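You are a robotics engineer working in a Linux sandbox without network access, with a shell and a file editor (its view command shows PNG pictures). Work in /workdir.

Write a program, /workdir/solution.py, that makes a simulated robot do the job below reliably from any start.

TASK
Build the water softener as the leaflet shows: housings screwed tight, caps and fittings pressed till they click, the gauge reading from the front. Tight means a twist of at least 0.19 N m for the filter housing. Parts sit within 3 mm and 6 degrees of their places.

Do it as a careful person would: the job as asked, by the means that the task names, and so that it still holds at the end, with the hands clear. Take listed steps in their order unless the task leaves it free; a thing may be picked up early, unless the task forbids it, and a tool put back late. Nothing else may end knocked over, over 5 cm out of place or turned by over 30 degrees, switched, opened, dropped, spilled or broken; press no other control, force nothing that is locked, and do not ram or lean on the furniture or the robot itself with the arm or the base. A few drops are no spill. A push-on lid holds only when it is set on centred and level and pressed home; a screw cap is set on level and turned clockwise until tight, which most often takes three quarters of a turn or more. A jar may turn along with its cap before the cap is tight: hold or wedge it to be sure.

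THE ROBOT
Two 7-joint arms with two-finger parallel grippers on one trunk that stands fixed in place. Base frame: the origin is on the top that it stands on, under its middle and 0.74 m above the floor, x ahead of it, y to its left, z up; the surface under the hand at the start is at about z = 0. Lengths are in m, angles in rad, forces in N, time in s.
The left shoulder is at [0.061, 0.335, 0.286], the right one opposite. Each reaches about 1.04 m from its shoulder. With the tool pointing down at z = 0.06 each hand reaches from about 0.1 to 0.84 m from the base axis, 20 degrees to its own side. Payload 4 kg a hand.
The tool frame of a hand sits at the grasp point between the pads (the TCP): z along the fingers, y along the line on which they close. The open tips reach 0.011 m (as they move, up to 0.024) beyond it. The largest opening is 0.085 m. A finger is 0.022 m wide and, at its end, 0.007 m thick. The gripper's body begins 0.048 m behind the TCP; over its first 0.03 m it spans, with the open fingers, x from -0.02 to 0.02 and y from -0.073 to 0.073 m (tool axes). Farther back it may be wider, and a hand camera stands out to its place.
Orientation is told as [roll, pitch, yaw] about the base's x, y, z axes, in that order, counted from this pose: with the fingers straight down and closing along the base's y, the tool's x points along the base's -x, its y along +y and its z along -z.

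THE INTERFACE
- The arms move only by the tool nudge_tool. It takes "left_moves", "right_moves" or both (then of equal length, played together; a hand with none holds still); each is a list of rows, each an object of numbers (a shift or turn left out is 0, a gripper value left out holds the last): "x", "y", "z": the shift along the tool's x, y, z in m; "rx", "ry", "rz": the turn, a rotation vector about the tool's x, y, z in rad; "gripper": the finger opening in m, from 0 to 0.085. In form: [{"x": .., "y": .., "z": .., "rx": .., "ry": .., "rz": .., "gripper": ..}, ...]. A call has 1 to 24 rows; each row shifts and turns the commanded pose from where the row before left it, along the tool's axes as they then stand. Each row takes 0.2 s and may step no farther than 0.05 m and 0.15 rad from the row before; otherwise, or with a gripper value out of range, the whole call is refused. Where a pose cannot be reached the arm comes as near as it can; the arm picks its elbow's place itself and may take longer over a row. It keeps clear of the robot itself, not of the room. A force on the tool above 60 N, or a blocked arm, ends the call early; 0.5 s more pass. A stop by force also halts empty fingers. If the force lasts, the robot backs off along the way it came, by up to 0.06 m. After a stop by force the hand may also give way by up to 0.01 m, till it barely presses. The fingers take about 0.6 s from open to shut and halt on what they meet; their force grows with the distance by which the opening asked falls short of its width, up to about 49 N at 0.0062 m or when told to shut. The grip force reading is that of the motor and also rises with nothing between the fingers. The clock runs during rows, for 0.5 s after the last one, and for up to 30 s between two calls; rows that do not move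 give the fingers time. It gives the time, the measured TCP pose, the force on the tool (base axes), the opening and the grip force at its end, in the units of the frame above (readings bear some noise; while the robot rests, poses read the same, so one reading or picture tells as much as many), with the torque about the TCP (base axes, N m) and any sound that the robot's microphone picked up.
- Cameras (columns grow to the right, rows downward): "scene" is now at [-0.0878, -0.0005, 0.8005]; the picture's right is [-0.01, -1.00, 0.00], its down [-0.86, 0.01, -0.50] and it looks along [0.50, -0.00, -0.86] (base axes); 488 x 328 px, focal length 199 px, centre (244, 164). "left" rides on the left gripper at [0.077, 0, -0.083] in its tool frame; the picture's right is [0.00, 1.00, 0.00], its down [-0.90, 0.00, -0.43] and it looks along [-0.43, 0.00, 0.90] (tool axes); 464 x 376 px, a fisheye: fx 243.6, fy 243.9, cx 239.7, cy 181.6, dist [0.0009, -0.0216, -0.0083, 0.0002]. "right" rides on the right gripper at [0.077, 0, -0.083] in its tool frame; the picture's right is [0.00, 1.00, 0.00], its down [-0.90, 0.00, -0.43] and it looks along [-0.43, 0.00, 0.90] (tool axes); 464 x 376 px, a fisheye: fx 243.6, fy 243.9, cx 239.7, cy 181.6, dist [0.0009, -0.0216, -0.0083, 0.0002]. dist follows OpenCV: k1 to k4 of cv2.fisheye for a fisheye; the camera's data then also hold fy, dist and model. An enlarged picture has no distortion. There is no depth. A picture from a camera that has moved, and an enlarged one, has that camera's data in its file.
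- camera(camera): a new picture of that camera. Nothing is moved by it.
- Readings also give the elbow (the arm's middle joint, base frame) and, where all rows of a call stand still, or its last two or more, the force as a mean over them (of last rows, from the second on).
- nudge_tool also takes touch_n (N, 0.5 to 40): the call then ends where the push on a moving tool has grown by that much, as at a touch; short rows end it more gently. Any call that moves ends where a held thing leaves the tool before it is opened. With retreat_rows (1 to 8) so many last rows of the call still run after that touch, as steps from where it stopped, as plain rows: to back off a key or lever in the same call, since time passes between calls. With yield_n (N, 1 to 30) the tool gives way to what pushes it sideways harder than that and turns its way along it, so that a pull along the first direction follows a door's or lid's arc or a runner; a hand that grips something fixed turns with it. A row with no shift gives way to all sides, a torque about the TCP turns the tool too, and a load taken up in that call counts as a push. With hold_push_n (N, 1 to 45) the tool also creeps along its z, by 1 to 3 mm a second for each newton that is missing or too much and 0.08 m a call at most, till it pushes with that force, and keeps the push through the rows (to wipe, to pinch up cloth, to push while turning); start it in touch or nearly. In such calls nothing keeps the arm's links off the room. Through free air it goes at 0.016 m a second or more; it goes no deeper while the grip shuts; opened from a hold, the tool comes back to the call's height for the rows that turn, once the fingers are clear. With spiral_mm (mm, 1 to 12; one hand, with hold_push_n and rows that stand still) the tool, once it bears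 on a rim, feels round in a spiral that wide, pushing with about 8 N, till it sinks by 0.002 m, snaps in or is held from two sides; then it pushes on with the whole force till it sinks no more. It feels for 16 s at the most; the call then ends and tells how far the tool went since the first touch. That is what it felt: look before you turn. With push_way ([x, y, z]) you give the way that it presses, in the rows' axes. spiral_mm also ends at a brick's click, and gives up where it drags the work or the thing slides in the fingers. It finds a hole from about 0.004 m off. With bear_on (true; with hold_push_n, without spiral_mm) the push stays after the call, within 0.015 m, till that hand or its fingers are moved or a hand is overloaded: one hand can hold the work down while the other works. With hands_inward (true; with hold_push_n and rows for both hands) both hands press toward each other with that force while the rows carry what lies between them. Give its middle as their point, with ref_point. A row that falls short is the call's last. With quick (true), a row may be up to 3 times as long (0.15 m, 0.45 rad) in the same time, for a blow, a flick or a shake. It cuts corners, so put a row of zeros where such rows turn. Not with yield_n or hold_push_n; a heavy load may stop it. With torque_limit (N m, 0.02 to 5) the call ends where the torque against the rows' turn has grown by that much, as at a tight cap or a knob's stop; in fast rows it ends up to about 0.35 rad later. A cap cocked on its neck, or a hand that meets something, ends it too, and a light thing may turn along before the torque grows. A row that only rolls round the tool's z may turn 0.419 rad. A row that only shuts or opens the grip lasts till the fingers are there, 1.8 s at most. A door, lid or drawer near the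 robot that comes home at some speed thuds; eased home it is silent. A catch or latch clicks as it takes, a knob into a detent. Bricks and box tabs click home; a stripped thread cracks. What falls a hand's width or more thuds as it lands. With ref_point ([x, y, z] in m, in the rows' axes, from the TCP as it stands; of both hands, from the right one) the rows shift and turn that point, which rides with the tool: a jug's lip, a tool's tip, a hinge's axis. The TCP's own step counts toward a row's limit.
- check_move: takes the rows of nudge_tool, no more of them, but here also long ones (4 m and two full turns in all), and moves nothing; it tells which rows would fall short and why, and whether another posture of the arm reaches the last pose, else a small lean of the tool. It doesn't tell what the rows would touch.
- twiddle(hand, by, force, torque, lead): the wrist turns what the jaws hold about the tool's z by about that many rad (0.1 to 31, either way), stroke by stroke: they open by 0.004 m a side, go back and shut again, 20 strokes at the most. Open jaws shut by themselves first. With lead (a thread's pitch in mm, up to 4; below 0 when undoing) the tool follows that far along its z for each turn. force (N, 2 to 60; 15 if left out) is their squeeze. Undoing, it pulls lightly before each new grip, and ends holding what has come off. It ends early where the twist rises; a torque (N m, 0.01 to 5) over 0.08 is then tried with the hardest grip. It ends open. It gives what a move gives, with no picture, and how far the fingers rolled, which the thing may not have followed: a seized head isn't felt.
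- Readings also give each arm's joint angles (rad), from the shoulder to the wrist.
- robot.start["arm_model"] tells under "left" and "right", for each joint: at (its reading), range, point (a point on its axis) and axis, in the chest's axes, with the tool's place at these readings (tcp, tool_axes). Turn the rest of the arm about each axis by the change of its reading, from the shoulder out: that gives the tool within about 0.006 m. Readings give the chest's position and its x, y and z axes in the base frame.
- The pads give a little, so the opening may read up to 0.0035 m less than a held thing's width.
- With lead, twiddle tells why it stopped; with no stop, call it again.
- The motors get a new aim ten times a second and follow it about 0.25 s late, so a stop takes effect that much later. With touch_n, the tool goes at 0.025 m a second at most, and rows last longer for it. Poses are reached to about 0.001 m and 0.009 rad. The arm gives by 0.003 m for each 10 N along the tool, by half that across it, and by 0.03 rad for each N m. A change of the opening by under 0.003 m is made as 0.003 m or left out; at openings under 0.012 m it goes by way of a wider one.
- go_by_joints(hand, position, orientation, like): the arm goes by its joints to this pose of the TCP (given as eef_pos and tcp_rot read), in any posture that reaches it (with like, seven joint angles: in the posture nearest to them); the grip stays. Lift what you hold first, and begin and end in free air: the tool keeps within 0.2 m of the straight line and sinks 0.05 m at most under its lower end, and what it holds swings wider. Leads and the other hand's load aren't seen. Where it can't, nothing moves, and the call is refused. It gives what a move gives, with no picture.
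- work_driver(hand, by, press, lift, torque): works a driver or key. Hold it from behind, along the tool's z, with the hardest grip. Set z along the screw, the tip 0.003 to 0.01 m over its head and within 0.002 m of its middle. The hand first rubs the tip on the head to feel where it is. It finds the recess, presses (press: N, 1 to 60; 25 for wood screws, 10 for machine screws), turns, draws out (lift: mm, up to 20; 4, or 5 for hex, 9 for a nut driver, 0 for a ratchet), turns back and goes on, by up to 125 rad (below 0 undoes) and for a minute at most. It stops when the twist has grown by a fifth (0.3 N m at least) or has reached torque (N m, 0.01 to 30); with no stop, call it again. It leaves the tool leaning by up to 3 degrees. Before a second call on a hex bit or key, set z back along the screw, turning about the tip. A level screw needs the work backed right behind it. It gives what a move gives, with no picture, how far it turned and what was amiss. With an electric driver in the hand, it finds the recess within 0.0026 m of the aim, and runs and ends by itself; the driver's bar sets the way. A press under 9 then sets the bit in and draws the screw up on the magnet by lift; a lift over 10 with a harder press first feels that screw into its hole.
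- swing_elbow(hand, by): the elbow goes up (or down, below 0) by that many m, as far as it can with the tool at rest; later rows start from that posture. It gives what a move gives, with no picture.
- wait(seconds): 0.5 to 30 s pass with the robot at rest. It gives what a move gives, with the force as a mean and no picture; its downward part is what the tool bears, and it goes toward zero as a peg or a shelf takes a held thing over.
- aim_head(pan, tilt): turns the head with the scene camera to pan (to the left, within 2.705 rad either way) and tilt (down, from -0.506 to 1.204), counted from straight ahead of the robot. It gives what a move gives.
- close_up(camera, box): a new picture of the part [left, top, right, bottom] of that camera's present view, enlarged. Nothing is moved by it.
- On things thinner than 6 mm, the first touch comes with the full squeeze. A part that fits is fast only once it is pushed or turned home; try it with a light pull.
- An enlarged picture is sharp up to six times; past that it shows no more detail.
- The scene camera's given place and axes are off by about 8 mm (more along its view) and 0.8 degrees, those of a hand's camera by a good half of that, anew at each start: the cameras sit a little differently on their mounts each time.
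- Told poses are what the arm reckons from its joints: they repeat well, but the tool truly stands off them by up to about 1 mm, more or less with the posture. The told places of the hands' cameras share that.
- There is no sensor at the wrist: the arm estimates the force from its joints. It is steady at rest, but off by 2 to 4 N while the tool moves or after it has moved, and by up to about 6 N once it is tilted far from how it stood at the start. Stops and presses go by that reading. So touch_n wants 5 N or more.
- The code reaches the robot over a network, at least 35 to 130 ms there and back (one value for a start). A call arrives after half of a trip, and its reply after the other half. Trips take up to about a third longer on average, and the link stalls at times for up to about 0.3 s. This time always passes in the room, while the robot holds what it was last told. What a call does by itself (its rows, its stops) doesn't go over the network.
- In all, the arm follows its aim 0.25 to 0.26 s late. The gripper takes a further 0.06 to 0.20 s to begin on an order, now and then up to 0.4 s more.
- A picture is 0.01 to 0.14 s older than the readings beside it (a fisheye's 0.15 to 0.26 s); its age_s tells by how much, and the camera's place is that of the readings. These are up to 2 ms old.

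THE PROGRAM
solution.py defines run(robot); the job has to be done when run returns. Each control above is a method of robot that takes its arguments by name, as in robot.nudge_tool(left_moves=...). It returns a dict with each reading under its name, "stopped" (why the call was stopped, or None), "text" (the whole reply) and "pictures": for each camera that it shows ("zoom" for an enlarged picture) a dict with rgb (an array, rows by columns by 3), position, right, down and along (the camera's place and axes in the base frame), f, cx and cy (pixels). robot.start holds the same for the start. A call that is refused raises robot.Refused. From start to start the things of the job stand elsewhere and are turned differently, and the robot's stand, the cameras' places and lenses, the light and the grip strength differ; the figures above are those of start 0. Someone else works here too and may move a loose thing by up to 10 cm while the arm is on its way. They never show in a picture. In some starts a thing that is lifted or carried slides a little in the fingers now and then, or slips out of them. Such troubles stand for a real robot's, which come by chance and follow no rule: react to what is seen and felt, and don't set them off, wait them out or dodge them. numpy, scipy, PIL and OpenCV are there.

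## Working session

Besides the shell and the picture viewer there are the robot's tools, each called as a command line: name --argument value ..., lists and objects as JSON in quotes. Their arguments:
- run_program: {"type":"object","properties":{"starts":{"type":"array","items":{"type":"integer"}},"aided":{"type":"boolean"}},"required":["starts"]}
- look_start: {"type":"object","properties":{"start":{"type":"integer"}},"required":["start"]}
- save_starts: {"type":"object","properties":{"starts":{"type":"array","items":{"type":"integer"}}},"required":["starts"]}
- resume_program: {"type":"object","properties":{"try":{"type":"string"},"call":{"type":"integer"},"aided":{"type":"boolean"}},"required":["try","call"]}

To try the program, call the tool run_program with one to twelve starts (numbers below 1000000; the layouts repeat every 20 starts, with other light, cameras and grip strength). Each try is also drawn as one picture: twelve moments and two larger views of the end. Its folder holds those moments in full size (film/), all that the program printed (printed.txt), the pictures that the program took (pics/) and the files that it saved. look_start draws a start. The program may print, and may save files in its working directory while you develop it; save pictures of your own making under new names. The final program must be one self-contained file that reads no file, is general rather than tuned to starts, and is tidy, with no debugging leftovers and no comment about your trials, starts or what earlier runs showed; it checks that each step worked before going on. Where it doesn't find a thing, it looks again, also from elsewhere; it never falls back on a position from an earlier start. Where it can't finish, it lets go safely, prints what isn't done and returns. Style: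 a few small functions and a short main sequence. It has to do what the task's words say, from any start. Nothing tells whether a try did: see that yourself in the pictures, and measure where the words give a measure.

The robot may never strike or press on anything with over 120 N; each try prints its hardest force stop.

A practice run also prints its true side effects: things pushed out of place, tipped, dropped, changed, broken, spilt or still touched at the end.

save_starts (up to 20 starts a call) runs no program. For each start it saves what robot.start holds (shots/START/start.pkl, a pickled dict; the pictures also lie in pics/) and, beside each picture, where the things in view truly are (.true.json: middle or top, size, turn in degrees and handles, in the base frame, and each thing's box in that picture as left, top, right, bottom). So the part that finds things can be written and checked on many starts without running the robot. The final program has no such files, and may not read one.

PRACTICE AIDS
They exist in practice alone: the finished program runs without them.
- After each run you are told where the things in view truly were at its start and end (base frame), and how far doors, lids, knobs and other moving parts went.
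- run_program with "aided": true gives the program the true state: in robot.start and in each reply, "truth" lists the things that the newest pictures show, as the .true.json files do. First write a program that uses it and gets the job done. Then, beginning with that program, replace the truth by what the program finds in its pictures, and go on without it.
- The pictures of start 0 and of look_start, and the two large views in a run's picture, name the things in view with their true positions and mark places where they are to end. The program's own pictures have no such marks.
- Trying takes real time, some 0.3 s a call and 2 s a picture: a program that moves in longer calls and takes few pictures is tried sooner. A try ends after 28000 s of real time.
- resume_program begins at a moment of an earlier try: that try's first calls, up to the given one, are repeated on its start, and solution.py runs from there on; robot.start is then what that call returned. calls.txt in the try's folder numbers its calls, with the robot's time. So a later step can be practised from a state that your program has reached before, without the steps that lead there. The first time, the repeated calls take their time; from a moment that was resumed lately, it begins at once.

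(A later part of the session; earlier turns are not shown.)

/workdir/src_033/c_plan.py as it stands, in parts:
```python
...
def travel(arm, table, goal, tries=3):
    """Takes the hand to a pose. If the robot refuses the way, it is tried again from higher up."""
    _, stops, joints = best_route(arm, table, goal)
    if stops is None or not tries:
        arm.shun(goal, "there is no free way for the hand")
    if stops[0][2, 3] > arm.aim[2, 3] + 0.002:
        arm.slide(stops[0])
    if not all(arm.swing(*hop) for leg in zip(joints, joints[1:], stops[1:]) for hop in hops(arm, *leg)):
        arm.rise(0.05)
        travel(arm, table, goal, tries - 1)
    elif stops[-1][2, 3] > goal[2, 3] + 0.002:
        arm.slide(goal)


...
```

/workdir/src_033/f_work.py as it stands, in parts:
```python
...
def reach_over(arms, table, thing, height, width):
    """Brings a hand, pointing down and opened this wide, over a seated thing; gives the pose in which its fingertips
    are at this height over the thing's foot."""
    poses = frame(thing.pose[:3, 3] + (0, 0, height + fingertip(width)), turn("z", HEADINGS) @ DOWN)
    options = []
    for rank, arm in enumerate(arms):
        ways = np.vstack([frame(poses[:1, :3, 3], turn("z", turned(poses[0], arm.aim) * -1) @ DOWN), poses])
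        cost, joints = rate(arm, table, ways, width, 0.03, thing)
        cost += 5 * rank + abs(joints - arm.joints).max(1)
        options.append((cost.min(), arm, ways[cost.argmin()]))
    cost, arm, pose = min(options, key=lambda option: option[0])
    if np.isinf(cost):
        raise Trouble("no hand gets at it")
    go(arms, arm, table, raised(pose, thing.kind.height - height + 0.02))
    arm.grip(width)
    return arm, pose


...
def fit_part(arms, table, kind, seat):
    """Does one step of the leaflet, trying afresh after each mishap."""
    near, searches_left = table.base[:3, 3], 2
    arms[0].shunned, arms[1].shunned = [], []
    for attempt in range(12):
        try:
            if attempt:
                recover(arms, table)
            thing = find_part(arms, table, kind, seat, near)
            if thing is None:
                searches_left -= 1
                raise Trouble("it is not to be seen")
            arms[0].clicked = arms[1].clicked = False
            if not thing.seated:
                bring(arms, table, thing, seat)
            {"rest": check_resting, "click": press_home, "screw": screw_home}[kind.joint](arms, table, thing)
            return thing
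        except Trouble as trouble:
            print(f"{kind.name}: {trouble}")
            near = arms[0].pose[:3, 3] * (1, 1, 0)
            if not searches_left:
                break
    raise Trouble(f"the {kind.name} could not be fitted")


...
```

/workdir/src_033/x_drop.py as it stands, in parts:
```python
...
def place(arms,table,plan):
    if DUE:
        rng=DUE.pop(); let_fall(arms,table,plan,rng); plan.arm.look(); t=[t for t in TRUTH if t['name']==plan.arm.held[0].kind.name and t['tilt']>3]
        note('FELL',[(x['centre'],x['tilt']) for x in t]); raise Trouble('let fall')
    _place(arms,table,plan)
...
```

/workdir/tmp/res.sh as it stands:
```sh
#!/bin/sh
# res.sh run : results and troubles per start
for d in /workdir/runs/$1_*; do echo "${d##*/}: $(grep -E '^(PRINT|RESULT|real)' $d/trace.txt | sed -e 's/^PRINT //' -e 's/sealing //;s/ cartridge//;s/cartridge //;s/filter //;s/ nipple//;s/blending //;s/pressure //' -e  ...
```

run_program --starts '[100,101,103,106,107,112,114,115,117,119]' --aided true

```text
start 100: the program ran to its end; ended at 2024 s after 1059 calls; force stops 0; side effects: none; picture: runs/034_start100/film.png
truly, at the start (base frame, m): softener base middle [0.409, -0.153, 0.043], turned 131.0 degrees; sealing ring middle [0.177, -0.014, 0.009], turned -45.0 degrees; sediment cartridge middle [0.269, 0.078, 0.041], turned -45.0 degrees; sealing ring middle [0.124, 0.039, 0.009], turned -45.0 degrees; resin cartridge middle [0.216, 0.131, 0.041], turned -45.0 degrees; sealing ring middle [0.071, 0.092, 0.009], turned -45.0 degrees; carbon cartridge middle [0.163, 0.184, 0.041], turned -45.0 degrees; cartridge cap middle [0.221, 0.03, 0.011], turned -45.0 degrees; filter housing middle [0.662, -0.309, 0.06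], turned -49.0 degrees; cartridge cap middle [0.168, 0.083, 0.011], turned -45.0 degrees; filter housing middle [0.73, -0.372, 0.06], turned -49.0 degrees; cartridge cap middle [0.115, 0.136, 0.011], turned -45.0 degrees; filter housing middle [0.75, -0.265, 0.06], turned -49.0 degrees; inlet nipple middle [0.398, -0.375, 0.009], turned -60.0 degrees; outlet nipple middle [0.458, -0.426, 0.009], turned 97.0 degrees; pressure gauge middle [0.66, -0.443, 0.015], turned -49.0 degrees
truly, at the end (base frame, m): softener base middle [0.408, -0.152, 0.043], turned 130.0 degrees; sealing ring middle [0.445, -0.239, 0.051], turned -51.0 degrees; sediment cartridge middle [0.17, -0.018, 0.041], turned -172.0 degrees; sealing ring middle [0.388, -0.171, 0.051], turned -140.0 degrees; resin cartridge middle [0.387, -0.171, 0.092], turned -125.0 degrees; sealing ring middle [0.33, -0.101, 0.051], turned -54.0 degrees; carbon cartridge middle [0.33, -0.101, 0.092], turned -118.0 degrees; cartridge cap middle [0.387, -0.171, 0.128], turned -29.0 degrees; filter housing middle [0.387, -0.17, 0.09], turned -53.0 degrees; cartridge cap middle [0.33, -0.101, 0.128], turned -51.0 degrees; filter housing middle [0.731, -0.372, 0.06], turned -49.0 degrees; cartridge cap middle [0.113, 0.136, 0.011], turned -44.0 degrees; filter housing middle [0.329, -0.101, 0.09], turned -68.0 degrees; inlet nipple middle [0.515, -0.214, 0.056], turned -65.0 degrees; outlet nipple middle [0.368, -0.036, 0.056], turned 146.0 degrees; pressure gauge middle [0.467, -0.156, 0.045], turned 129.0 degrees
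the sediment cartridge could not be fitted

start 101: the program ran to its end; ended at 2348 s after 1782 calls; force stops 0; side effects: none; picture: runs/034_start101/film.png
truly, at the start (base frame, m): softener base middle [0.345, 0.15, 0.043], turned -90.0 degrees; sealing ring middle [0.265, 0.415, 0.009], turned -90.0 degrees; sediment cartridge middle [0.395, 0.415, 0.041], turned -90.0 degrees; sealing ring middle [0.265, 0.49, 0.009], turned -90.0 degrees; resin cartridge middle [0.395, 0.49, 0.041], turned -90.0 degrees; sealing ring middle [0.265, 0.565, 0.009], turned -90.0 degrees; carbon cartridge middle [0.395, 0.565, 0.041], turned -90.0 degrees; cartridge cap middle [0.327, 0.415, 0.011], turned -90.0 degrees; filter housing middle [0.412, -0.162, 0.06], turned -87.0 degrees; cartridge cap middle [0.327, 0.49, 0.011], turned -90.0 degrees; filter housing middle [0.428, -0.253, 0.06], turned -87.0 degrees; cartridge cap middle [0.327, 0.565, 0.011], turned -90.0 degrees; filter housing middle [0.509, -0.181, 0.06], turned -87.0 degrees; inlet nipple middle [0.161, -0.01, 0.009], turned 118.0 degrees; outlet nipple middle [0.227, 0.043, 0.009], turned 39.0 degrees; pressure gauge middle [0.328, -0.267, 0.015], turned -87.0 degrees
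truly, at the end (base frame, m): softener base middle [0.344, 0.155, 0.043], turned -91.0 degrees; sealing ring middle [0.373, 0.245, 0.051], turned -84.0 degrees; sediment cartridge middle [0.373, 0.244, 0.092], turned -120.0 degrees; sealing ring middle [0.372, 0.154, 0.051], turned -160.0 degrees; resin cartridge middle [0.372, 0.154, 0.092], turned 179.0 degrees; sealing ring middle [0.372, 0.065, 0.051], turned 120.0 degrees; carbon cartridge middle [0.372, 0.064, 0.092], turned 180.0 degrees; filter housing middle [0.373, 0.245, 0.09], turned -91.0 degrees; cartridge cap middle [0.365, 0.203, 0.041], turned -86.0 degrees; filter housing middle [0.428, -0.253, 0.06], turned -87.0 degrees; cartridge cap middle [0.327, 0.564, 0.011], turned -90.0 degrees; filter housing middle [0.509, -0.181, 0.06], turned -87.0 degrees; inlet nipple middle [0.302, 0.27, 0.056], turned 164.0 degrees; outlet nipple middle [0.3, 0.04, 0.056], turned 30.0 degrees; pressure gauge middle [0.301, 0.195, 0.045], turned -90.0 degrees; blending knob middle [0.409, -0.295, 0.014], turned -85.0 degrees
the cartridge cap could not be fitted
the cartridge cap could not be fitted
the blending knob could not be fitted

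start 103: the program crashed; ended at 74 s after 46 calls; force stops 0; side effects: none; picture: runs/034_start103/film.png
truly, at the start (base frame, m): softener base middle [0.444, 0.158, 0.043], turned 48.0 degrees; sealing ring middle [0.552, 0.389, 0.009], turned -135.0 degrees; sediment cartridge middle [0.643, 0.297, 0.041], turned -135.0 degrees; sealing ring middle [0.605, 0.442, 0.009], turned -135.0 degrees; resin cartridge middle [0.697, 0.35, 0.041], turned -135.0 degrees; sealing ring middle [0.658, 0.495, 0.009], turned -135.0 degrees; carbon cartridge middle [0.75, 0.403, 0.041], turned -135.0 degrees; cartridge cap middle [0.595, 0.345, 0.011], turned -135.0 degrees; filter housing middle [0.224, -0.099, 0.06], turned -133.0 degrees; cartridge cap middle [0.648, 0.398, 0.011], turned -135.0 degrees; filter housing middle [0.169, -0.173, 0.06], turned -133.0 degrees; cartridge cap middle [0.701, 0.451, 0.011], turned -135.0 degrees; filter housing middle [0.277, -0.182, 0.06], turned -133.0 degrees; inlet nipple middle [0.185, 0.216, 0.009], turned -100.0 degrees; outlet nipple middle [0.108, -0.033, 0.013], turned 48.0 degrees; pressure gauge middle [0.09, -0.111, 0.015], turned -133.0 degrees
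truly, at the end (base frame, m): softener base middle [0.444, 0.158, 0.043], turned 48.0 degrees; sealing ring middle [0.552, 0.389, 0.009], turned -135.0 degrees; sediment cartridge middle [0.643, 0.297, 0.041], turned -135.0 degrees; sealing ring middle [0.605, 0.442, 0.009], turned -135.0 degrees; resin cartridge middle [0.697, 0.35, 0.041], turned -135.0 degrees; sealing ring middle [0.658, 0.495, 0.009], turned -135.0 degrees; carbon cartridge middle [0.75, 0.403, 0.041], turned -135.0 degrees; cartridge cap middle [0.595, 0.345, 0.011], turned -135.0 degrees; filter housing middle [0.224, -0.099, 0.06], turned -133.0 degrees; cartridge cap middle [0.648, 0.398, 0.011], turned -135.0 degrees; filter housing middle [0.169, -0.173, 0.06], turned -133.0 degrees; cartridge cap middle [0.701, 0.451, 0.011], turned -135.0 degrees; filter housing middle [0.277, -0.182, 0.06], turned -133.0 degrees; inlet nipple middle [0.185, 0.216, 0.009], turned -100.0 degrees; outlet nipple middle [0.108, -0.033, 0.013], turned 48.0 degrees; pressure gauge middle [0.09, -0.111, 0.015], turned -133.0 degrees
Traceback (most recent call last):
  File "solution.py", line 1518, in run
    try: _run(Spy(robot))
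         ~~~~^^^^^^^^^^^^
  File "solution.py", line 1543, in _run
    survey(robot,arms,table); rng=np.random.default_rng(int(table.base[0,3]*1e5)); failed=[]
    ~~~~~~^^^^^^^^^^^^^^^^^^
  File "solution.py", line 1064, in survey
    first, second = (calibrate_arm(arms, arm, table) for arm in tuple(arms))
    ^^^^^^^^^^^^^
  File "solution.py", line 1064, in <genexpr>
    first, second = (calibrate_arm(arms, arm, table) for arm in tuple(arms))
                     ~~~~~~~~~~~~~^^^^^^^^^^^^^^^^^^
  File "solution.py", line 971, in calibrate_arm
    raise Trouble("the hand's camera does not show the base clearly")
<run_path>.Trouble: the hand's camera does not show the base clearly

start 106: the program ran to its end; ended at 2245 s after 1227 calls; force stops 0; side effects: none; picture: runs/034_start106/film.png
truly, at the start (base frame, m): softener base middle [0.228, 0.036, 0.043], turned -114.0 degrees; sealing ring middle [0.215, 0.265, 0.009], turned -90.0 degrees; sediment cartridge middle [0.345, 0.265, 0.041], turned -90.0 degrees; sealing ring middle [0.215, 0.34, 0.009], turned -90.0 degrees; resin cartridge middle [0.345, 0.34, 0.041], turned -90.0 degrees; sealing ring middle [0.215, 0.415, 0.009], turned -90.0 degrees; carbon cartridge middle [0.345, 0.415, 0.041], turned -90.0 degrees; cartridge cap middle [0.277, 0.265, 0.011], turned -90.0 degrees; filter housing middle [0.311, -0.3, 0.06], turned -90.0 degrees; cartridge cap middle [0.277, 0.34, 0.011], turned -90.0 degrees; filter housing middle [0.321, -0.392, 0.06], turned -90.0 degrees; cartridge cap middle [0.277, 0.415, 0.011], turned -90.0 degrees; filter housing middle [0.406, -0.325, 0.06], turned -90.0 degrees; inlet nipple middle [0.129, -0.218, 0.009], turned -174.0 degrees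; outlet nipple middle [0.186, -0.271, 0.013], turned 69.0 degrees; pressure gauge middle [0.221, -0.4, 0.015], turned -90.0 degrees
truly, at the end (base frame, m): softener base middle [0.228, 0.036, 0.043], turned -114.0 degrees; sediment cartridge middle [0.289, 0.107, 0.092], turned -160.0 degrees; sealing ring middle [0.253, 0.024, 0.051], turned -39.0 degrees; resin cartridge middle [0.424, 0.151, 0.017], turned -27.0 degrees; sealing ring middle [0.218, -0.058, 0.051], turned -114.0 degrees; carbon cartridge middle [0.218, -0.058, 0.092], turned 156.0 degrees; filter housing middle [0.29, 0.107, 0.09], turned -54.0 degrees; cartridge cap middle [0.218, -0.058, 0.128], turned -143.0 degrees; filter housing middle [0.323, -0.39, 0.06], turned -97.0 degrees; cartridge cap middle [0.277, 0.415, 0.011], turned -90.0 degrees; filter housing middle [0.217, -0.058, 0.09], turned -120.0 degrees; outlet nipple middle [0.142, -0.052, 0.056], turned -147.0 degrees; pressure gauge middle [0.205, 0.09, 0.045], turned -113.0 degrees; blending knob middle [0.172, 0.016, 0.044], turned 80.0 degrees; parts tray middle [0.325, 0.34, 0.006], turned -90.0 degrees; leaflet middle [0.541, -0.001, 0.133], turned -91.0 degrees
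the resin cartridge could not be fitted

start 107: the program ran to its end; ended at 1932 s after 1020 calls; force stops 0; side effects: none; picture: runs/034_start107/film.png
truly, at the start (base frame, m): softener base middle [0.393, 0.164, 0.043], turned 72.0 degrees; sealing ring middle [0.552, 0.389, 0.009], turned -135.0 degrees; sediment cartridge middle [0.643, 0.297, 0.041], turned -135.0 degrees; sealing ring middle [0.605, 0.442, 0.009], turned -135.0 degrees; resin cartridge middle [0.697, 0.35, 0.041], turned -135.0 degrees; sealing ring middle [0.658, 0.495, 0.009], turned -135.0 degrees; carbon cartridge middle [0.75, 0.403, 0.041], turned -135.0 degrees; cartridge cap middle [0.595, 0.345, 0.011], turned -135.0 degrees; filter housing middle [0.219, -0.078, 0.06], turned -126.0 degrees; cartridge cap middle [0.648, 0.398, 0.011], turned -135.0 degrees; filter housing middle [0.173, -0.158, 0.06], turned -126.0 degrees; cartridge cap middle [0.701, 0.451, 0.011], turned -135.0 degrees; filter housing middle [0.281, -0.154, 0.06], turned -126.0 degrees; inlet nipple middle [0.152, 0.144, 0.009], turned 76.0 degrees; outlet nipple middle [0.132, 0.013, 0.012], turned -50.0 degrees; pressure gauge middle [0.087, -0.105, 0.015], turned -126.0 degrees
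truly, at the end (base frame, m): softener base middle [0.392, 0.164, 0.043], turned 71.0 degrees; sealing ring middle [0.337, 0.088, 0.051], turned 162.0 degrees; sediment cartridge middle [0.337, 0.087, 0.092], turned -137.0 degrees; sealing ring middle [0.365, 0.174, 0.051], turned 163.0 degrees; resin cartridge middle [0.366, 0.173, 0.092], turned -138.0 degrees; carbon cartridge middle [0.394, 0.258, 0.092], turned -133.0 degrees; cartridge cap middle [0.366, 0.173, 0.128], turned -175.0 degrees; filter housing middle [0.337, 0.088, 0.09], turned -113.0 degrees; cartridge cap middle [0.337, 0.087, 0.128], turned 159.0 degrees; filter housing middle [0.394, 0.258, 0.09], turned 141.0 degrees; filter housing middle [0.366, 0.173, 0.09], turned -159.0 degrees; inlet nipple middle [0.396, 0.041, 0.056], turned -123.0 degrees; outlet nipple middle [0.47, 0.259, 0.056], turned 56.0 degrees; pressure gauge middle [0.217, -0.084, 0.02], turned 90.0 degrees; blending knob middle [0.446, 0.188, 0.044], turned 125.0 degrees; parts tray middle [0.186, -0.14, 0.006], turned -126.0 degrees
the pressure gauge could not be fitted

start 112: the program ran to its end; ended at 1526 s after 943 calls; force stops 0; side effects: none; picture: runs/034_start112/film.png
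truly, at the start (base frame, m): softener base middle [0.178, 0.063, 0.043], turned -99.0 degrees; sealing ring middle [0.165, 0.315, 0.009], turned -90.0 degrees; sediment cartridge middle [0.295, 0.315, 0.041], turned -90.0 degrees; sealing ring middle [0.165, 0.39, 0.009], turned -90.0 degrees; resin cartridge middle [0.295, 0.39, 0.041], turned -90.0 degrees; sealing ring middle [0.165, 0.465, 0.009], turned -90.0 degrees; carbon cartridge middle [0.295, 0.465, 0.041], turned -90.0 degrees; cartridge cap middle [0.227, 0.315, 0.011], turned -90.0 degrees; filter housing middle [0.269, -0.243, 0.06], turned -88.0 degrees; cartridge cap middle [0.227, 0.39, 0.011], turned -90.0 degrees; filter housing middle [0.282, -0.334, 0.06], turned -88.0 degrees; cartridge cap middle [0.227, 0.465, 0.011], turned -90.0 degrees; filter housing middle [0.365, -0.264, 0.06], turned -88.0 degrees; inlet nipple middle [0.114, -0.123, 0.009], turned 59.0 degrees; outlet nipple middle [0.026, -0.184, 0.009], turned -127.0 degrees; pressure gauge middle [0.183, -0.346, 0.015], turned -88.0 degrees
truly, at the end (base frame, m): softener base middle [0.178, 0.063, 0.043], turned -99.0 degrees; sealing ring middle [0.126, 0.329, 0.009], turned -118.0 degrees; sediment cartridge middle [0.291, 0.336, 0.041], turned -100.0 degrees; sealing ring middle [0.179, 0.436, 0.009], turned -101.0 degrees; resin cartridge middle [0.306, 0.411, 0.041], turned -100.0 degrees; sealing ring middle [0.194, 0.51, 0.009], turned -102.0 degrees; carbon cartridge middle [0.322, 0.484, 0.041], turned -100.0 degrees; cartridge cap middle [0.224, 0.349, 0.011], turned -101.0 degrees; filter housing middle [0.269, -0.243, 0.06], turned -88.0 degrees; cartridge cap middle [0.239, 0.423, 0.011], turned -101.0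 degrees; filter housing middle [0.285, -0.339, 0.06], turned -87.0 degrees; cartridge cap middle [0.253, 0.497, 0.011], turned -102.0 degrees; filter housing middle [0.365, -0.264, 0.06], turned -88.0 degrees; inlet nipple middle [0.114, -0.123, 0.009], turned 59.0 degrees; outlet nipple middle [0.026, -0.184, 0.009], turned -127.0 degrees; pressure gauge middle [0.161, -0.111, 0.011], turned -84.0 degrees
the sealing ring could not be fitted
the sealing ring could not be fitted
the sealing ring could not be fitted
the inlet nipple could not be fitted
the outlet nipple could not be fitted
the pressure gauge could not be fitted

start 114: the program ran to its end; ended at 2586 s after 1373 calls; force stops 1, the hardest at 72 N; side effects: none; picture: runs/034_start114/film.png
truly, at the start (base frame, m): softener base middle [0.414, -0.153, 0.043], turned -24.0 degrees; sealing ring middle [0.177, -0.014, 0.009], turned -45.0 degrees; sediment cartridge middle [0.269, 0.078, 0.041], turned -45.0 degrees; sealing ring middle [0.124, 0.039, 0.009], turned -45.0 degrees; resin cartridge middle [0.216, 0.131, 0.041], turned -45.0 degrees; sealing ring middle [0.071, 0.092, 0.009], turned -45.0 degrees; carbon cartridge middle [0.163, 0.184, 0.041], turned -45.0 degrees; cartridge cap middle [0.221, 0.03, 0.011], turned -45.0 degrees; filter housing middle [0.685, -0.308, 0.06], turned -56.0 degrees; cartridge cap middle [0.168, 0.083, 0.011], turned -45.0 degrees; filter housing middle [0.745, -0.379, 0.06], turned -56.0 degrees; cartridge cap middle [0.115, 0.136, 0.011], turned -45.0 degrees; filter housing middle [0.778, -0.276, 0.06], turned -56.0 degrees; inlet nipple middle [0.397, -0.427, 0.009], turned 157.0 degrees; outlet nipple middle [0.52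, -0.457, 0.009], turned 135.0 degrees; pressure gauge middle [0.666, -0.441, 0.015], turned -56.0 degrees
truly, at the end (base frame, m): softener base middle [0.129, -0.161, 0.043], turned -59.0 degrees; sealing ring middle [0.105, -0.069, 0.051], turned -136.0 degrees; sediment cartridge middle [0.105, -0.069, 0.092], turned -123.0 degrees; sealing ring middle [0.152, -0.147, 0.051], turned -149.0 degrees; resin cartridge middle [0.152, -0.146, 0.092], turned -74.0 degrees; carbon cartridge middle [0.199, -0.223, 0.092], turned 16.0 degrees; cartridge cap middle [0.105, -0.069, 0.128], turned -45.0 degrees; filter housing middle [0.106, -0.069, 0.09], turned -99.0 degrees; cartridge cap middle [0.152, -0.146, 0.128], turned -14.0 degrees; filter housing middle [0.199, -0.223, 0.09], turned -55.0 degrees; cartridge cap middle [0.199, -0.223, 0.128], turned 40.0 degrees; filter housing middle [0.153, -0.146, 0.09], turned -8.0 degrees; inlet nipple middle [0.032, -0.084, 0.056], turned -74.0 degrees; outlet nipple middle [0.151, -0.281, 0.056], turned 121.0 degrees; pressure gauge middle [0.276, 0.073, 0.011], turned 122.0 degrees; blending knob middle [0.123, 0.111, 0.017], turned -155.0 degrees
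the blending knob could not be fitted
the pressure gauge could not be fitted

start 115: the program ran to its end; ended at 2155 s after 1133 calls; force stops 0; side effects: none; picture: runs/034_start115/film.png
truly, at the start (base frame, m): softener base middle [0.209, 0.033, 0.043], turned -112.0 degrees; sealing ring middle [0.165, 0.315, 0.009], turned -90.0 degrees; sediment cartridge middle [0.295, 0.315, 0.041], turned -90.0 degrees; sealing ring middle [0.165, 0.39, 0.009], turned -90.0 degrees; resin cartridge middle [0.295, 0.39, 0.041], turned -90.0 degrees; sealing ring middle [0.165, 0.465, 0.009], turned -90.0 degrees; carbon cartridge middle [0.295, 0.465, 0.041], turned -90.0 degrees; cartridge cap middle [0.227, 0.315, 0.011], turned -90.0 degrees; filter housing middle [0.265, -0.22, 0.06], turned -90.0 degrees; cartridge cap middle [0.227, 0.39, 0.011], turned -90.0 degrees; filter housing middle [0.275, -0.312, 0.06], turned -90.0 degrees; cartridge cap middle [0.227, 0.465, 0.011], turned -90.0 degrees; filter housing middle [0.36, -0.245, 0.06], turned -90.0 degrees; inlet nipple middle [0.048, -0.241, 0.009], turned -38.0 degrees; outlet nipple middle [0.199, -0.222, 0.013], turned 28.0 degrees; pressure gauge middle [0.175, -0.32, 0.015], turned -90.0 degrees
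truly, at the end (base frame, m): softener base middle [0.208, 0.034, 0.043], turned -112.0 degrees; sediment cartridge middle [0.268, 0.107, 0.092], turned -83.0 degrees; resin cartridge middle [0.235, 0.024, 0.092], turned -97.0 degrees; sealing ring middle [0.2, -0.06, 0.051], turned -113.0 degrees; carbon cartridge middle [0.2, -0.06, 0.092], turned -7.0 degrees; cartridge cap middle [0.268, 0.107, 0.128], turned -83.0 degrees; filter housing middle [0.269, 0.106, 0.09], turned -168.0 degrees; cartridge cap middle [0.394, 0.225, 0.007], turned -87.0 degrees; filter housing middle [0.273, -0.322, 0.06], turned -92.0 degrees; cartridge cap middle [0.148, 0.376, 0.011], turned -151.0 degrees; filter housing middle [0.36, -0.258, 0.06], turned -92.0 degrees; inlet nipple middle [0.212, 0.156, 0.056], turned -155.0 degrees; outlet nipple middle [0.125, -0.056, 0.056], turned -112.0 degrees; pressure gauge middle [0.184, 0.087, 0.045], turned -113.0 degrees; blending knob middle [0.154, 0.013, 0.044], turned 79.0 degrees; parts tray middle [0.266, 0.341, 0.006], turned -78.0 degrees
the cartridge cap could not be fitted
the cartridge cap could not be fitted

start 117: the program ran to its end; ended at 1482 s after 764 calls; force stops 0; side effects: none; picture: runs/034_start117/film.png
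truly, at the start (base frame, m): softener base middle [0.366, 0.145, 0.043], turned -38.0 degrees; sealing ring middle [0.315, 0.365, 0.009], turned -90.0 degrees; sediment cartridge middle [0.445, 0.365, 0.041], turned -90.0 degrees; sealing ring middle [0.315, 0.44, 0.009], turned -90.0 degrees; resin cartridge middle [0.445, 0.44, 0.041], turned -90.0 degrees; sealing ring middle [0.315, 0.515, 0.009], turned -90.0 degrees; carbon cartridge middle [0.445, 0.515, 0.041], turned -90.0 degrees; cartridge cap middle [0.377, 0.365, 0.011], turned -90.0 degrees; filter housing middle [0.433, -0.211, 0.06], turned -94.0 degrees; cartridge cap middle [0.377, 0.44, 0.011], turned -90.0 degrees; filter housing middle [0.437, -0.304, 0.06], turned -94.0 degrees; cartridge cap middle [0.377, 0.515, 0.011], turned -90.0 degrees; filter housing middle [0.526, -0.243, 0.06], turned -94.0 degrees; inlet nipple middle [0.206, -0.048, 0.009], turned -2.0 degrees; outlet nipple middle [0.215, -0.16, 0.009], turned -116.0 degrees; pressure gauge middle [0.336, -0.304, 0.015], turned -94.0 degrees
truly, at the end (base frame, m): softener base middle [0.366, 0.145, 0.043], turned -38.0 degrees; sealing ring middle [0.312, 0.222, 0.051], turned -87.0 degrees; sediment cartridge middle [0.312, 0.223, 0.092], turned -137.0 degrees; sealing ring middle [0.383, 0.166, 0.051], turned -99.0 degrees; resin cartridge middle [0.384, 0.167, 0.092], turned -98.0 degrees; sealing ring middle [0.453, 0.111, 0.051], turned 129.0 degrees; carbon cartridge middle [0.453, 0.111, 0.092], turned -128.0 degrees; cartridge cap middle [0.312, 0.223, 0.128], turned -143.0 degrees; filter housing middle [0.312, 0.222, 0.09], turned 102.0 degrees; cartridge cap middle [0.384, 0.167, 0.128], turned -143.0 degrees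; filter housing middle [0.454, 0.111, 0.09], turned -86.0 degrees; cartridge cap middle [0.453, 0.111, 0.128], turned -143.0 degrees; filter housing middle [0.383, 0.167, 0.09], turned -85.0 degrees; inlet nipple middle [0.248, 0.182, 0.056], turned 172.0 degrees; outlet nipple middle [0.43, 0.04, 0.056], turned 60.0 degrees; pressure gauge middle [0.308, 0.135, 0.045], turned -39.0 degrees

start 119: the program ran to its end; ended at 2721 s after 1661 calls; force stops 0; side effects: none; picture: runs/034_start119/film.png
truly, at the start (base frame, m): softener base middle [0.209, 0.064, 0.043], turned -95.0 degrees; sealing ring middle [0.214, 0.317, 0.009], turned -90.0 degrees; sediment cartridge middle [0.344, 0.318, 0.041], turned -90.0 degrees; sealing ring middle [0.213, 0.392, 0.009], turned -90.0 degrees; resin cartridge middle [0.343, 0.393, 0.041], turned -90.0 degrees; sealing ring middle [0.213, 0.467, 0.009], turned -90.0 degrees; carbon cartridge middle [0.343, 0.468, 0.041], turned -90.0 degrees; cartridge cap middle [0.276, 0.318, 0.011], turned -90.0 degrees; filter housing middle [0.315, -0.22, 0.06], turned -90.0 degrees; cartridge cap middle [0.275, 0.393, 0.011], turned -90.0 degrees; filter housing middle [0.325, -0.312, 0.06], turned -90.0 degrees; cartridge cap middle [0.275, 0.468, 0.011], turned -90.0 degrees; filter housing middle [0.41, -0.245, 0.06], turned -90.0 degrees; inlet nipple middle [0.091, -0.08, 0.009], turned 102.0 degrees; outlet nipple middle [0.204, -0.243, 0.013], turned 124.0 degrees; pressure gauge middle [0.225, -0.32, 0.015], turned -90.0 degrees
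truly, at the end (base frame, m): softener base middle [0.209, 0.064, 0.043], turned -94.0 degrees; sealing ring middle [0.244, 0.151, 0.051], turned -63.0 degrees; sediment cartridge middle [0.243, 0.152, 0.092], turned -170.0 degrees; sealing ring middle [0.237, 0.063, 0.051], turned -124.0 degrees; resin cartridge middle [0.237, 0.062, 0.092], turned -169.0 degrees; sealing ring middle [0.23, -0.027, 0.051], turned 13.0 degrees; carbon cartridge middle [0.229, -0.028, 0.092], turned 101.0 degrees; cartridge cap middle [0.237, 0.062, 0.128], turned 120.0 degrees; filter housing middle [0.243, 0.152, 0.09], turned -57.0 degrees; cartridge cap middle [0.243, 0.152, 0.128], turned -78.0 degrees; filter housing middle [0.329, -0.317, 0.06], turned -89.0 degrees; filter housing middle [0.237, 0.062, 0.09], turned 14.0 degrees; inlet nipple middle [0.175, 0.182, 0.056], turned 87.0 degrees; outlet nipple middle [0.157, -0.047, 0.056], turned -105.0 degrees; pressure gauge middle [0.169, 0.107, 0.045], turned -94.0 degrees; blending knob middle [0.163, 0.027, 0.044], turned -154.0 degrees
the cartridge cap could not be fitted
```

```bash
cd /workdir && tmp/res.sh 034 | sed -e 's/let fall/DROP/g; s/it is not to be seen/unseen/g; s/there is no free way for the hand/noway/g; s/no hand gets at it/unreach/g; s/cartridge//g; s/real [0-9]* cpu [0-9]*;//' | cut -c1-900
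```

```text
034_start100: ring: DROP;4 ring: blocked;[ok ring 105];sediment: DROP;5 sediment: regrasp;3 sediment: it did not go on to its seat;sediment: regrasp;sediment: blocked;sediment: gone;[FAIL sediment 229 True];the sediment could not be fitted;cap: DROP;[ok cap 72];inlet: DROP;[ok inlet 136];knob: DROP;[ok knob 89];gauge: DROP;[ok gauge 85];
034_start101: ring: DROP;2 ring: regrasp;ring: gone;ring: noclose;ring: regrasp;ring: noway;[ok ring 152];sediment: DROP;[ok sediment 75];cap: DROP;cap: blocked;cap: noclose;cap: regrasp;8 cap: unreach;[FAIL cap 69 True];the cap could not be fitted;12 cap: unreach;[FAIL cap 11 False];the cap could not be fitted;housing: it did not screw tight;knob: DROP;2 knob: unseen;[FAIL knob 1011 True];the knob could not be fitted;
034_start103: 
034_start106: ring: DROP;[ok ring 66];resin: DROP;11 resin: noclose;[FAIL resin 185 True];the resin could not be fitted;cap: DROP;[ok cap 96];cap: DROP;[ok cap 77];housing: DROP;housing: noway;housing: gone;[ok housing 138];inlet: DROP;[ok inlet 121];outlet: blocked;outlet: DROP;[ok outlet 137];knob: DROP;2 knob: regrasp;[ok knob 133];
034_start107: ring: gone;sediment: DROP;[ok sediment 122];carbon: DROP;[ok carbon 66];cap: gone;cap: DROP;[ok cap 86];cap: DROP;[ok cap 83];outlet: blocked;gauge: DROP;11 gauge: regrasp;[FAIL gauge 137 True];the gauge could not be fitted;
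034_start112: ring: DROP;2 ring: SLIP;ring: noclose;ring: regrasp;ring: noclose;ring: blocked;ring: noclose;ring: regrasp;2 ring: noclose;ring: regrasp;[FAIL ring 172 True];the ring could not be fitted;3 ring: noclose;ring: regrasp;ring: blocked;ring: regrasp;ring: blocked;ring: regrasp;ring: SLIP;ring: regrasp;ring: SLIP;ring: blocked;[FAIL ring 156 False];the ring could not be fitted;ring: blocked;ring: SLIP;ring: gone;2 ring: blocked;ring: SLIP;ring: gone;ring: SLIP;ring: gone;3 ring: blocked;[FAIL ring 193 False];the ring could not be fitted;12 inlet: unreach;[FAIL inlet 13 True];the inlet could not be fitted;12 outlet: unreach;[FAIL outlet 11 False];the outlet could not be fitted;11 gauge: blocked;gauge: DROP;[FAIL gauge 186 True];the gauge could not be fitted;
034_start114: ring: gone;sediment: DROP;[ok sediment 81];cap: DROP;[ok cap 70];cap: DROP;[ok cap 70];knob: DROP;4 knob: regrasp;knob: the arm was stopped on its way;4 knob: blocked;2 knob: regrasp;[FAIL knob 215 True];the knob could not be fitted;12 gauge: the base is not to be seen;[FAIL gauge 413 False];the gauge could not be fitted;
034_start115: carbon: DROP;2 carbon: noclose;[ok carbon 123];cap: DROP;4 cap: blocked;cap: noclose;cap: blocked;3 cap: noclose;2 cap: blocked;[FAIL cap 172 True];the cap could not be fitted;cap: noclose;cap: regrasp;10 cap: unreach;[FAIL cap 35 False];the cap could not be fitted;housing: DROP;housing: SLIP;[ok housing 109];outlet: gone;outlet: noway;[ok outlet 115];gauge: regrasp;gauge: it did not click;2 gauge: regrasp;
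034_start117: cap: DROP;[ok cap 66];housing: DROP;[ok housing 92];knob: DROP;[ok knob 68];gauge: DROP;[ok gauge 72];
034_start119: ring: DROP;ring: blocked;[ok ring 78];cap: DROP;[ok cap 150];cap: DROP;cap: regrasp;cap: gone;cap: noway;3 cap: regrasp;2 cap: noway;cap: gone;[ok cap 533];10 cap: noway;cap: gone;cap: DROP;[FAIL cap 217 True];the cap could not be fitted;outlet: DROP;[ok outlet 122];gauge: SLIP;gauge: regrasp;
```

```bash
cd /workdir && grep -E "find_base|calibrate |picture" runs/034_start103/trace.txt | cut -c1-130
```

```text
    find_base 0.74 [0.4278 0.1452] 48.1
1   picture 0 scene_tiles<survey<_run scene [76, 55, 198, 177]
2   picture 1 scene_tiles<survey<_run scene [76, 160, 198, 282]
3   picture 2 scene_tiles<survey<_run scene [183, 55, 305, 177]
4   picture 3 scene_tiles<survey<_run scene [183, 160, 305, 282]
5   picture 4 scene_tiles<survey<_run scene [290, 55, 412, 177]
6   picture 5 scene_tiles<survey<_run scene [290, 160, 412, 282]
13   picture 6 look<tour<calibrate_arm<survey right 
16   picture 7 look<tour<calibrate_arm<survey right 
19   picture 8 look<tour<calibrate_arm<survey right 
22   picture 9 look<tour<calibrate_arm<survey right 
    find_base 0.32 [0.4398 0.1502] 48.1 | true [0.444, 0.158] 48.0
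    find_base 0.38 [0.4474 0.15  ] 47.9 | true [0.444, 0.158] 48.0
25   picture 10 look<tour<calibrate_arm<survey right 
28   picture 11 look<tour<calibrate_arm<survey right 
31   picture 12 look<tour<calibrate_arm<survey right 
34   picture 13 look<tour<calibrate_arm<survey right 
    find_base 0.52 [0.4474 0.159 ] 47.9 | true [0.444, 0.158] 48.0
    find_base 0.39 [0.4438 0.1612] 47.1 | true [0.444, 0.158] 48.0
    calibrate 9 0.19 [0.4457 0.1587] 48.1 | true [0.444, 0.158] 48.0
37   picture 14 look<tour<calibrate_arm<survey right 
40   picture 15 look<tour<calibrate_arm<survey right 
43   picture 16 look<tour<calibrate_arm<survey right 
46   picture 17 look<tour<calibrate_arm<survey right 
    find_base 0.34 [0.4408 0.1502] 48.1 | true [0.444, 0.158] 48.0
    find_base 0.34 [0.4504 0.152 ] 47.9 | true [0.444, 0.158] 48.0
```

```bash
cd /workdir && ls && wc -l src/*.py && cat build.sh && cat src/a_head.py
```

```text
__pycache__
build.sh
kin0.py
lib0.py
mont.py
pics
runs
shots
solution.py
src
src_024
src_027
src_028
src_031
src_032
src_033
start0
tmp
vis0.py
  163 src/a_head.py
  166 src/b_arm.py
  297 src/c_plan.py
  291 src/d_see.py
  170 src/e_find.py
  347 src/f_work.py
   33 src/x_drop.py
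    8 src/x_probe.py
   55 src/x_survey.py
   86 src/z_dev.py
 1616 total
#!/bin/sh
cd /workdir; cat src/a_head.py src/b_arm.py src/c_plan.py src/d_see.py src/e_find.py src/f_work.py $([ "$1" = final ] || echo src/z_dev.py) > solution.py; python -m pyflakes solution.py 2>/dev/null; python -m py_compile solution.py
"""Builds the water softener of the leaflet with two arms and their cameras.

Lengths are in metres. A part's frame stands in the middle of its foot, with z up its axis. The base's frame stands on
the table under its middle, with x to the right and y to the back as seen from its front.
"""
from collections import Counter, namedtuple
from contextlib import suppress
from dataclasses import dataclass, replace
from itertools import islice, product

import cv2
import numpy as np
from scipy.ndimage import map_coordinates
from scipy.optimize import least_squares
from scipy.spatial import ConvexHull
from scipy.spatial.distance import cdist
from scipy.spatial.transform import Rotation


# A colour is log(red / green) + j log(green / blue), or for the greys the log of their brightness against the ground.
RED, ORANGE, YELLOW, BRASS, GREEN, BLUE = 1 + 0.07j, 0.6 + 0.6j, 0.17 + 0.8j, 0.2 + 0.55j, -0.55 + 0.45j, -0.38 - 0.52j
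COLLAR, NEEDLE, WHITE, GREY, BLACK = 0.6 * BLUE, 0.3 * RED, 0.6, -0.35, -0.8


# An upright cylinder. Of one with a wall, which is the band round a clear tube, only the near side shows. One with a
# face shows only from above (1) or from below (-1). The weight tells how much its outline counts; a joined top (1) or
# bottom (-1) has none, as the same colour goes on there.
Drum = namedtuple("Drum", "bottom top radius x y wall face weight joined", defaults=(0, 0, 0, 0, 1, 0))


@dataclass(frozen=True)
class Kind:
    name: str
    body: tuple             # drums
    looks: tuple            # pairs of a colour (None: any) and the drum that shows it
    low: float              # height of the fingertips over the foot in a grasp
    squeeze: float          # how far the opening asked falls short of the width
    joint: str              # "rest", "click" or "screw"
    entry: float            # how far above its seat the foot first meets what it goes on
    sure: float             # the least match in an enlarged picture
    hole: float = 0         # radius of the hole that tells its foot from its top

    @property
    def radius(self):
        return self.body[0].radius

    @property
    def height(self):
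        return self.body[-1].top

    @property
    def mark(self):
        """The height of the middle of what shows best."""
        return self.height / 2 if self.hole else (self.looks[0][1].bottom + self.looks[0][1].top) / 2


def cartridge(name, colour):
    side, share = Drum(0.0015, 0.0651, 0.0174), 0.3 if colour == WHITE else 0.7        # a white side is grey in the shade
    looks = ((colour, side._replace(weight=share)), (None, side._replace(weight=1 - share)),
             (WHITE if colour == WHITE else None, Drum(0.0651, 0.0651, 0.0174, face=1)), (None, Drum(0.0665, 0.0735, 0.0058, face=1, weight=2)),
             (None, Drum(0, 0, 0.0174, face=-1)), (None, Drum(0, 0, 0.0062, face=-1, weight=1.5)))
    return Kind(f"{name} cartridge", (Drum(0, 0.066, 0.0175), Drum(0.066, 0.073, 0.0058)), looks, 0.04, 0.007, "rest", 0.031, 0.4)


def nipple(name, colour):
    looks = ((colour, Drum(0.0004, 0.0247, 0.0082, joined=1)), (colour, Drum(0.0247, 0.0425, 0.0064, joined=-1)),
             (BLACK, Drum(0.043, 0.043, 0.0042, face=1, weight=2)))
    return Kind(f"{name} nipple", (Drum(0, 0.024, 0.0085), Drum(0.024, 0.043, 0.007)), looks, 0.015, 0.01, "click", 0.009, 0.32)


RING = Kind("sealing ring", (Drum(0, 0.009, 0.016),), ((RED, Drum(0.0006, 0.0087, 0.016)),), 0.0015, 0.004, "rest", 0.04, 0.55)
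SEDIMENT, RESIN, CARBON = cartridge("sediment", WHITE), cartridge("resin", ORANGE), cartridge("carbon", BLACK)
CAP = Kind("cartridge cap", (Drum(0, 0.014, 0.012),), ((YELLOW, Drum(0.0006, 0.0124, 0.012)),), 0.004, 0.01, "click", 0.007, 0.55, 0.0058)
HOUSING = Kind("filter housing", (Drum(0, 0.111, 0.029),),
               ((COLLAR, Drum(0.002, 0.014, 0.029, wall=0.0015)), (None, Drum(0.014, 0.111, 0.028, weight=0.5))),
               0.085, 0.007, "screw", 0.1, 0.37)
INLET, OUTLET = nipple("inlet", BLUE), nipple("outlet", GREEN)
KNOB = Kind("blending knob", (Drum(0, 0.02, 0.013),), ((BLACK, Drum(0.0006, 0.0187, 0.013)),), 0.006, 0.01, "click", 0.009, 0.6, 0.004)
GAUGE = Kind("pressure gauge", (Drum(0, 0.022, 0.016),),
             ((WHITE, Drum(0.022, 0.022, 0.0136, face=1, weight=2)), (None, Drum(0, 0, 0.0058, face=-1, weight=2)),
              (None, Drum(0, 0.021, 0.016, weight=0.5))), 0.006, 0.01, "click", 0.009, 0.4)

BASE_HALF, BASE_TOP = np.array([0.138, 0.066]), 0.034
POSTS = [(x, 0.028) for x in (-0.09, 0, 0.09)]
FITTINGS = {INLET: (-0.115, -0.043, 0.0125), OUTLET: (0.115, -0.043, 0.0125),
            KNOB: (0.04, -0.043, 0.0035), GAUGE: (-0.04, -0.043, 0.0055)}       # x, y and radius of socket or pin
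FITTING_TOP = 0.043
STEPS = ([(RING, (*post, 0.046)) for post in POSTS]
         + [(kind, (*post, 0.055)) for kind, post in zip((SEDIMENT, RESIN, CARBON), POSTS)]
         + [(CAP, (*post, 0.121)) for post in POSTS]
         + [(HOUSING, (*post, 0.035)) for post in POSTS]
         + [(kind, (x, y, BASE_TOP)) for kind, (x, y, _) in FITTINGS.items()])

BASE_CORNERS = np.array([(*(BASE_HALF * corner), BASE_TOP - 0.002) for corner in ((1, 1), (-1, 1), (-1, -1), (1, -1))])
FLOORS = (0, 0.004)         # the table and a tray

EAST, NORTH = np.eye(6)[:2]
DOWN = np.diag([-1.0, 1.0, -1.0])
HEADINGS, LYING = np.arange(24) * np.pi / 12, np.pi / 2
HOVER = 0.07
SHUN = 20                   # what a pose costs once it has not worked
WALL_GAP, HEADROOM = 0.19, 0.9      # the free space behind the hindmost part and over the table
CAMERA = np.array([0.077, 0, -0.083])       # in the tool frame
ROBOT_PILLARS = np.array([(0, 0, 0.05, 0.09), (0.045, 0, 0.033, 0.09), (0, 0, 0.03, 0.9), (-0.08, 0, 0.06, 0.9),
                          (0.06, 0.33, 0.058, 0.36), (0.06, -0.33, 0.058, 0.36)])      # x, y, radius, top
ROBOT_OUTLINE = np.array([(0.06, 0.35), (0.06, -0.35), (-0.15, 0.25), (-0.15, -0.25)])


class Trouble(Exception):
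    """An attempt at a step has to be given up."""


class OutOfReach(Trouble):
    """No hand gets to where it is wanted."""


# ---------------------------------------------------------------- geometry

def frame(position=(0, 0, 0), axes=np.eye(3)):
    position, axes = np.asarray(position, float), np.asarray(axes, float)
    out = np.zeros(np.broadcast_shapes(position.shape[:-1], axes.shape[:-2]) + (4, 4))
    out[..., :3, :3], out[..., :3, 3], out[..., 3, 3] = axes, position, 1
    return out


def turn(axis, angle):
    vector = np.asarray(angle, float)[..., None] * (np.eye(3)["xyz".index(axis)] if isinstance(axis, str) else axis)
    return Rotation.from_rotvec(vector.reshape(-1, 3)).as_matrix().reshape(vector.shape[:-1] + (3, 3))


def spin(angle):
    return frame(axes=turn("z", angle))


def raised(pose, by):
    return frame((0, 0, by)) @ pose


def carry(pose, points):
    """The points, given in the frame of a pose (or of each of many), in the outer frame."""
    return np.asarray(points) @ np.swapaxes(pose[..., :3, :3], -1, -2) + pose[..., None, :3, 3]


def gap(a, b):
    """Distance and angle between two poses."""
    return np.linalg.norm(a[:3, 3] - b[:3, 3]), Rotation.from_matrix(a[:3, :3].T @ b[:3, :3]).magnitude()


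def fingertip(width):
    """How far the fingertips reach beyond the TCP at this opening."""
    return 0.024 - 0.0572 * (1 - np.sqrt(1 - ((width / 2 - 0.006) / 0.0572) ** 2))


def hand_spheres(width):
    """Fingers, gripper, camera and wrist as rows of x, y, z, radius in the tool frame."""
    tip, half = fingertip(width), width / 2
    side = [(x, half + y, tip - z, 0) for x in (-0.011, 0, 0.011) for y in (0, 0.008) for z in (0, 0.018)]
    side += [(0, half + 0.008, tip - 0.036, 0.014), (0, half + 0.017, tip - 0.053, 0.016), (0, 0.05, -0.068, 0.023),
             (0, 0.018, -0.085, 0.037), (0.078, 0.025, -0.1, 0.022), (0.055, 0.028, -0.165, 0.026)]
    middle = [(0.078, 0, -0.095, 0.022), (0.05, 0, -0.12, 0.025)] + [(0, 0, z, 0.046) for z in (-0.135, -0.19, -0.25, -0.31)]
    return np.vstack([side, np.array(side) * (1, -1, 1, 1), middle])
```

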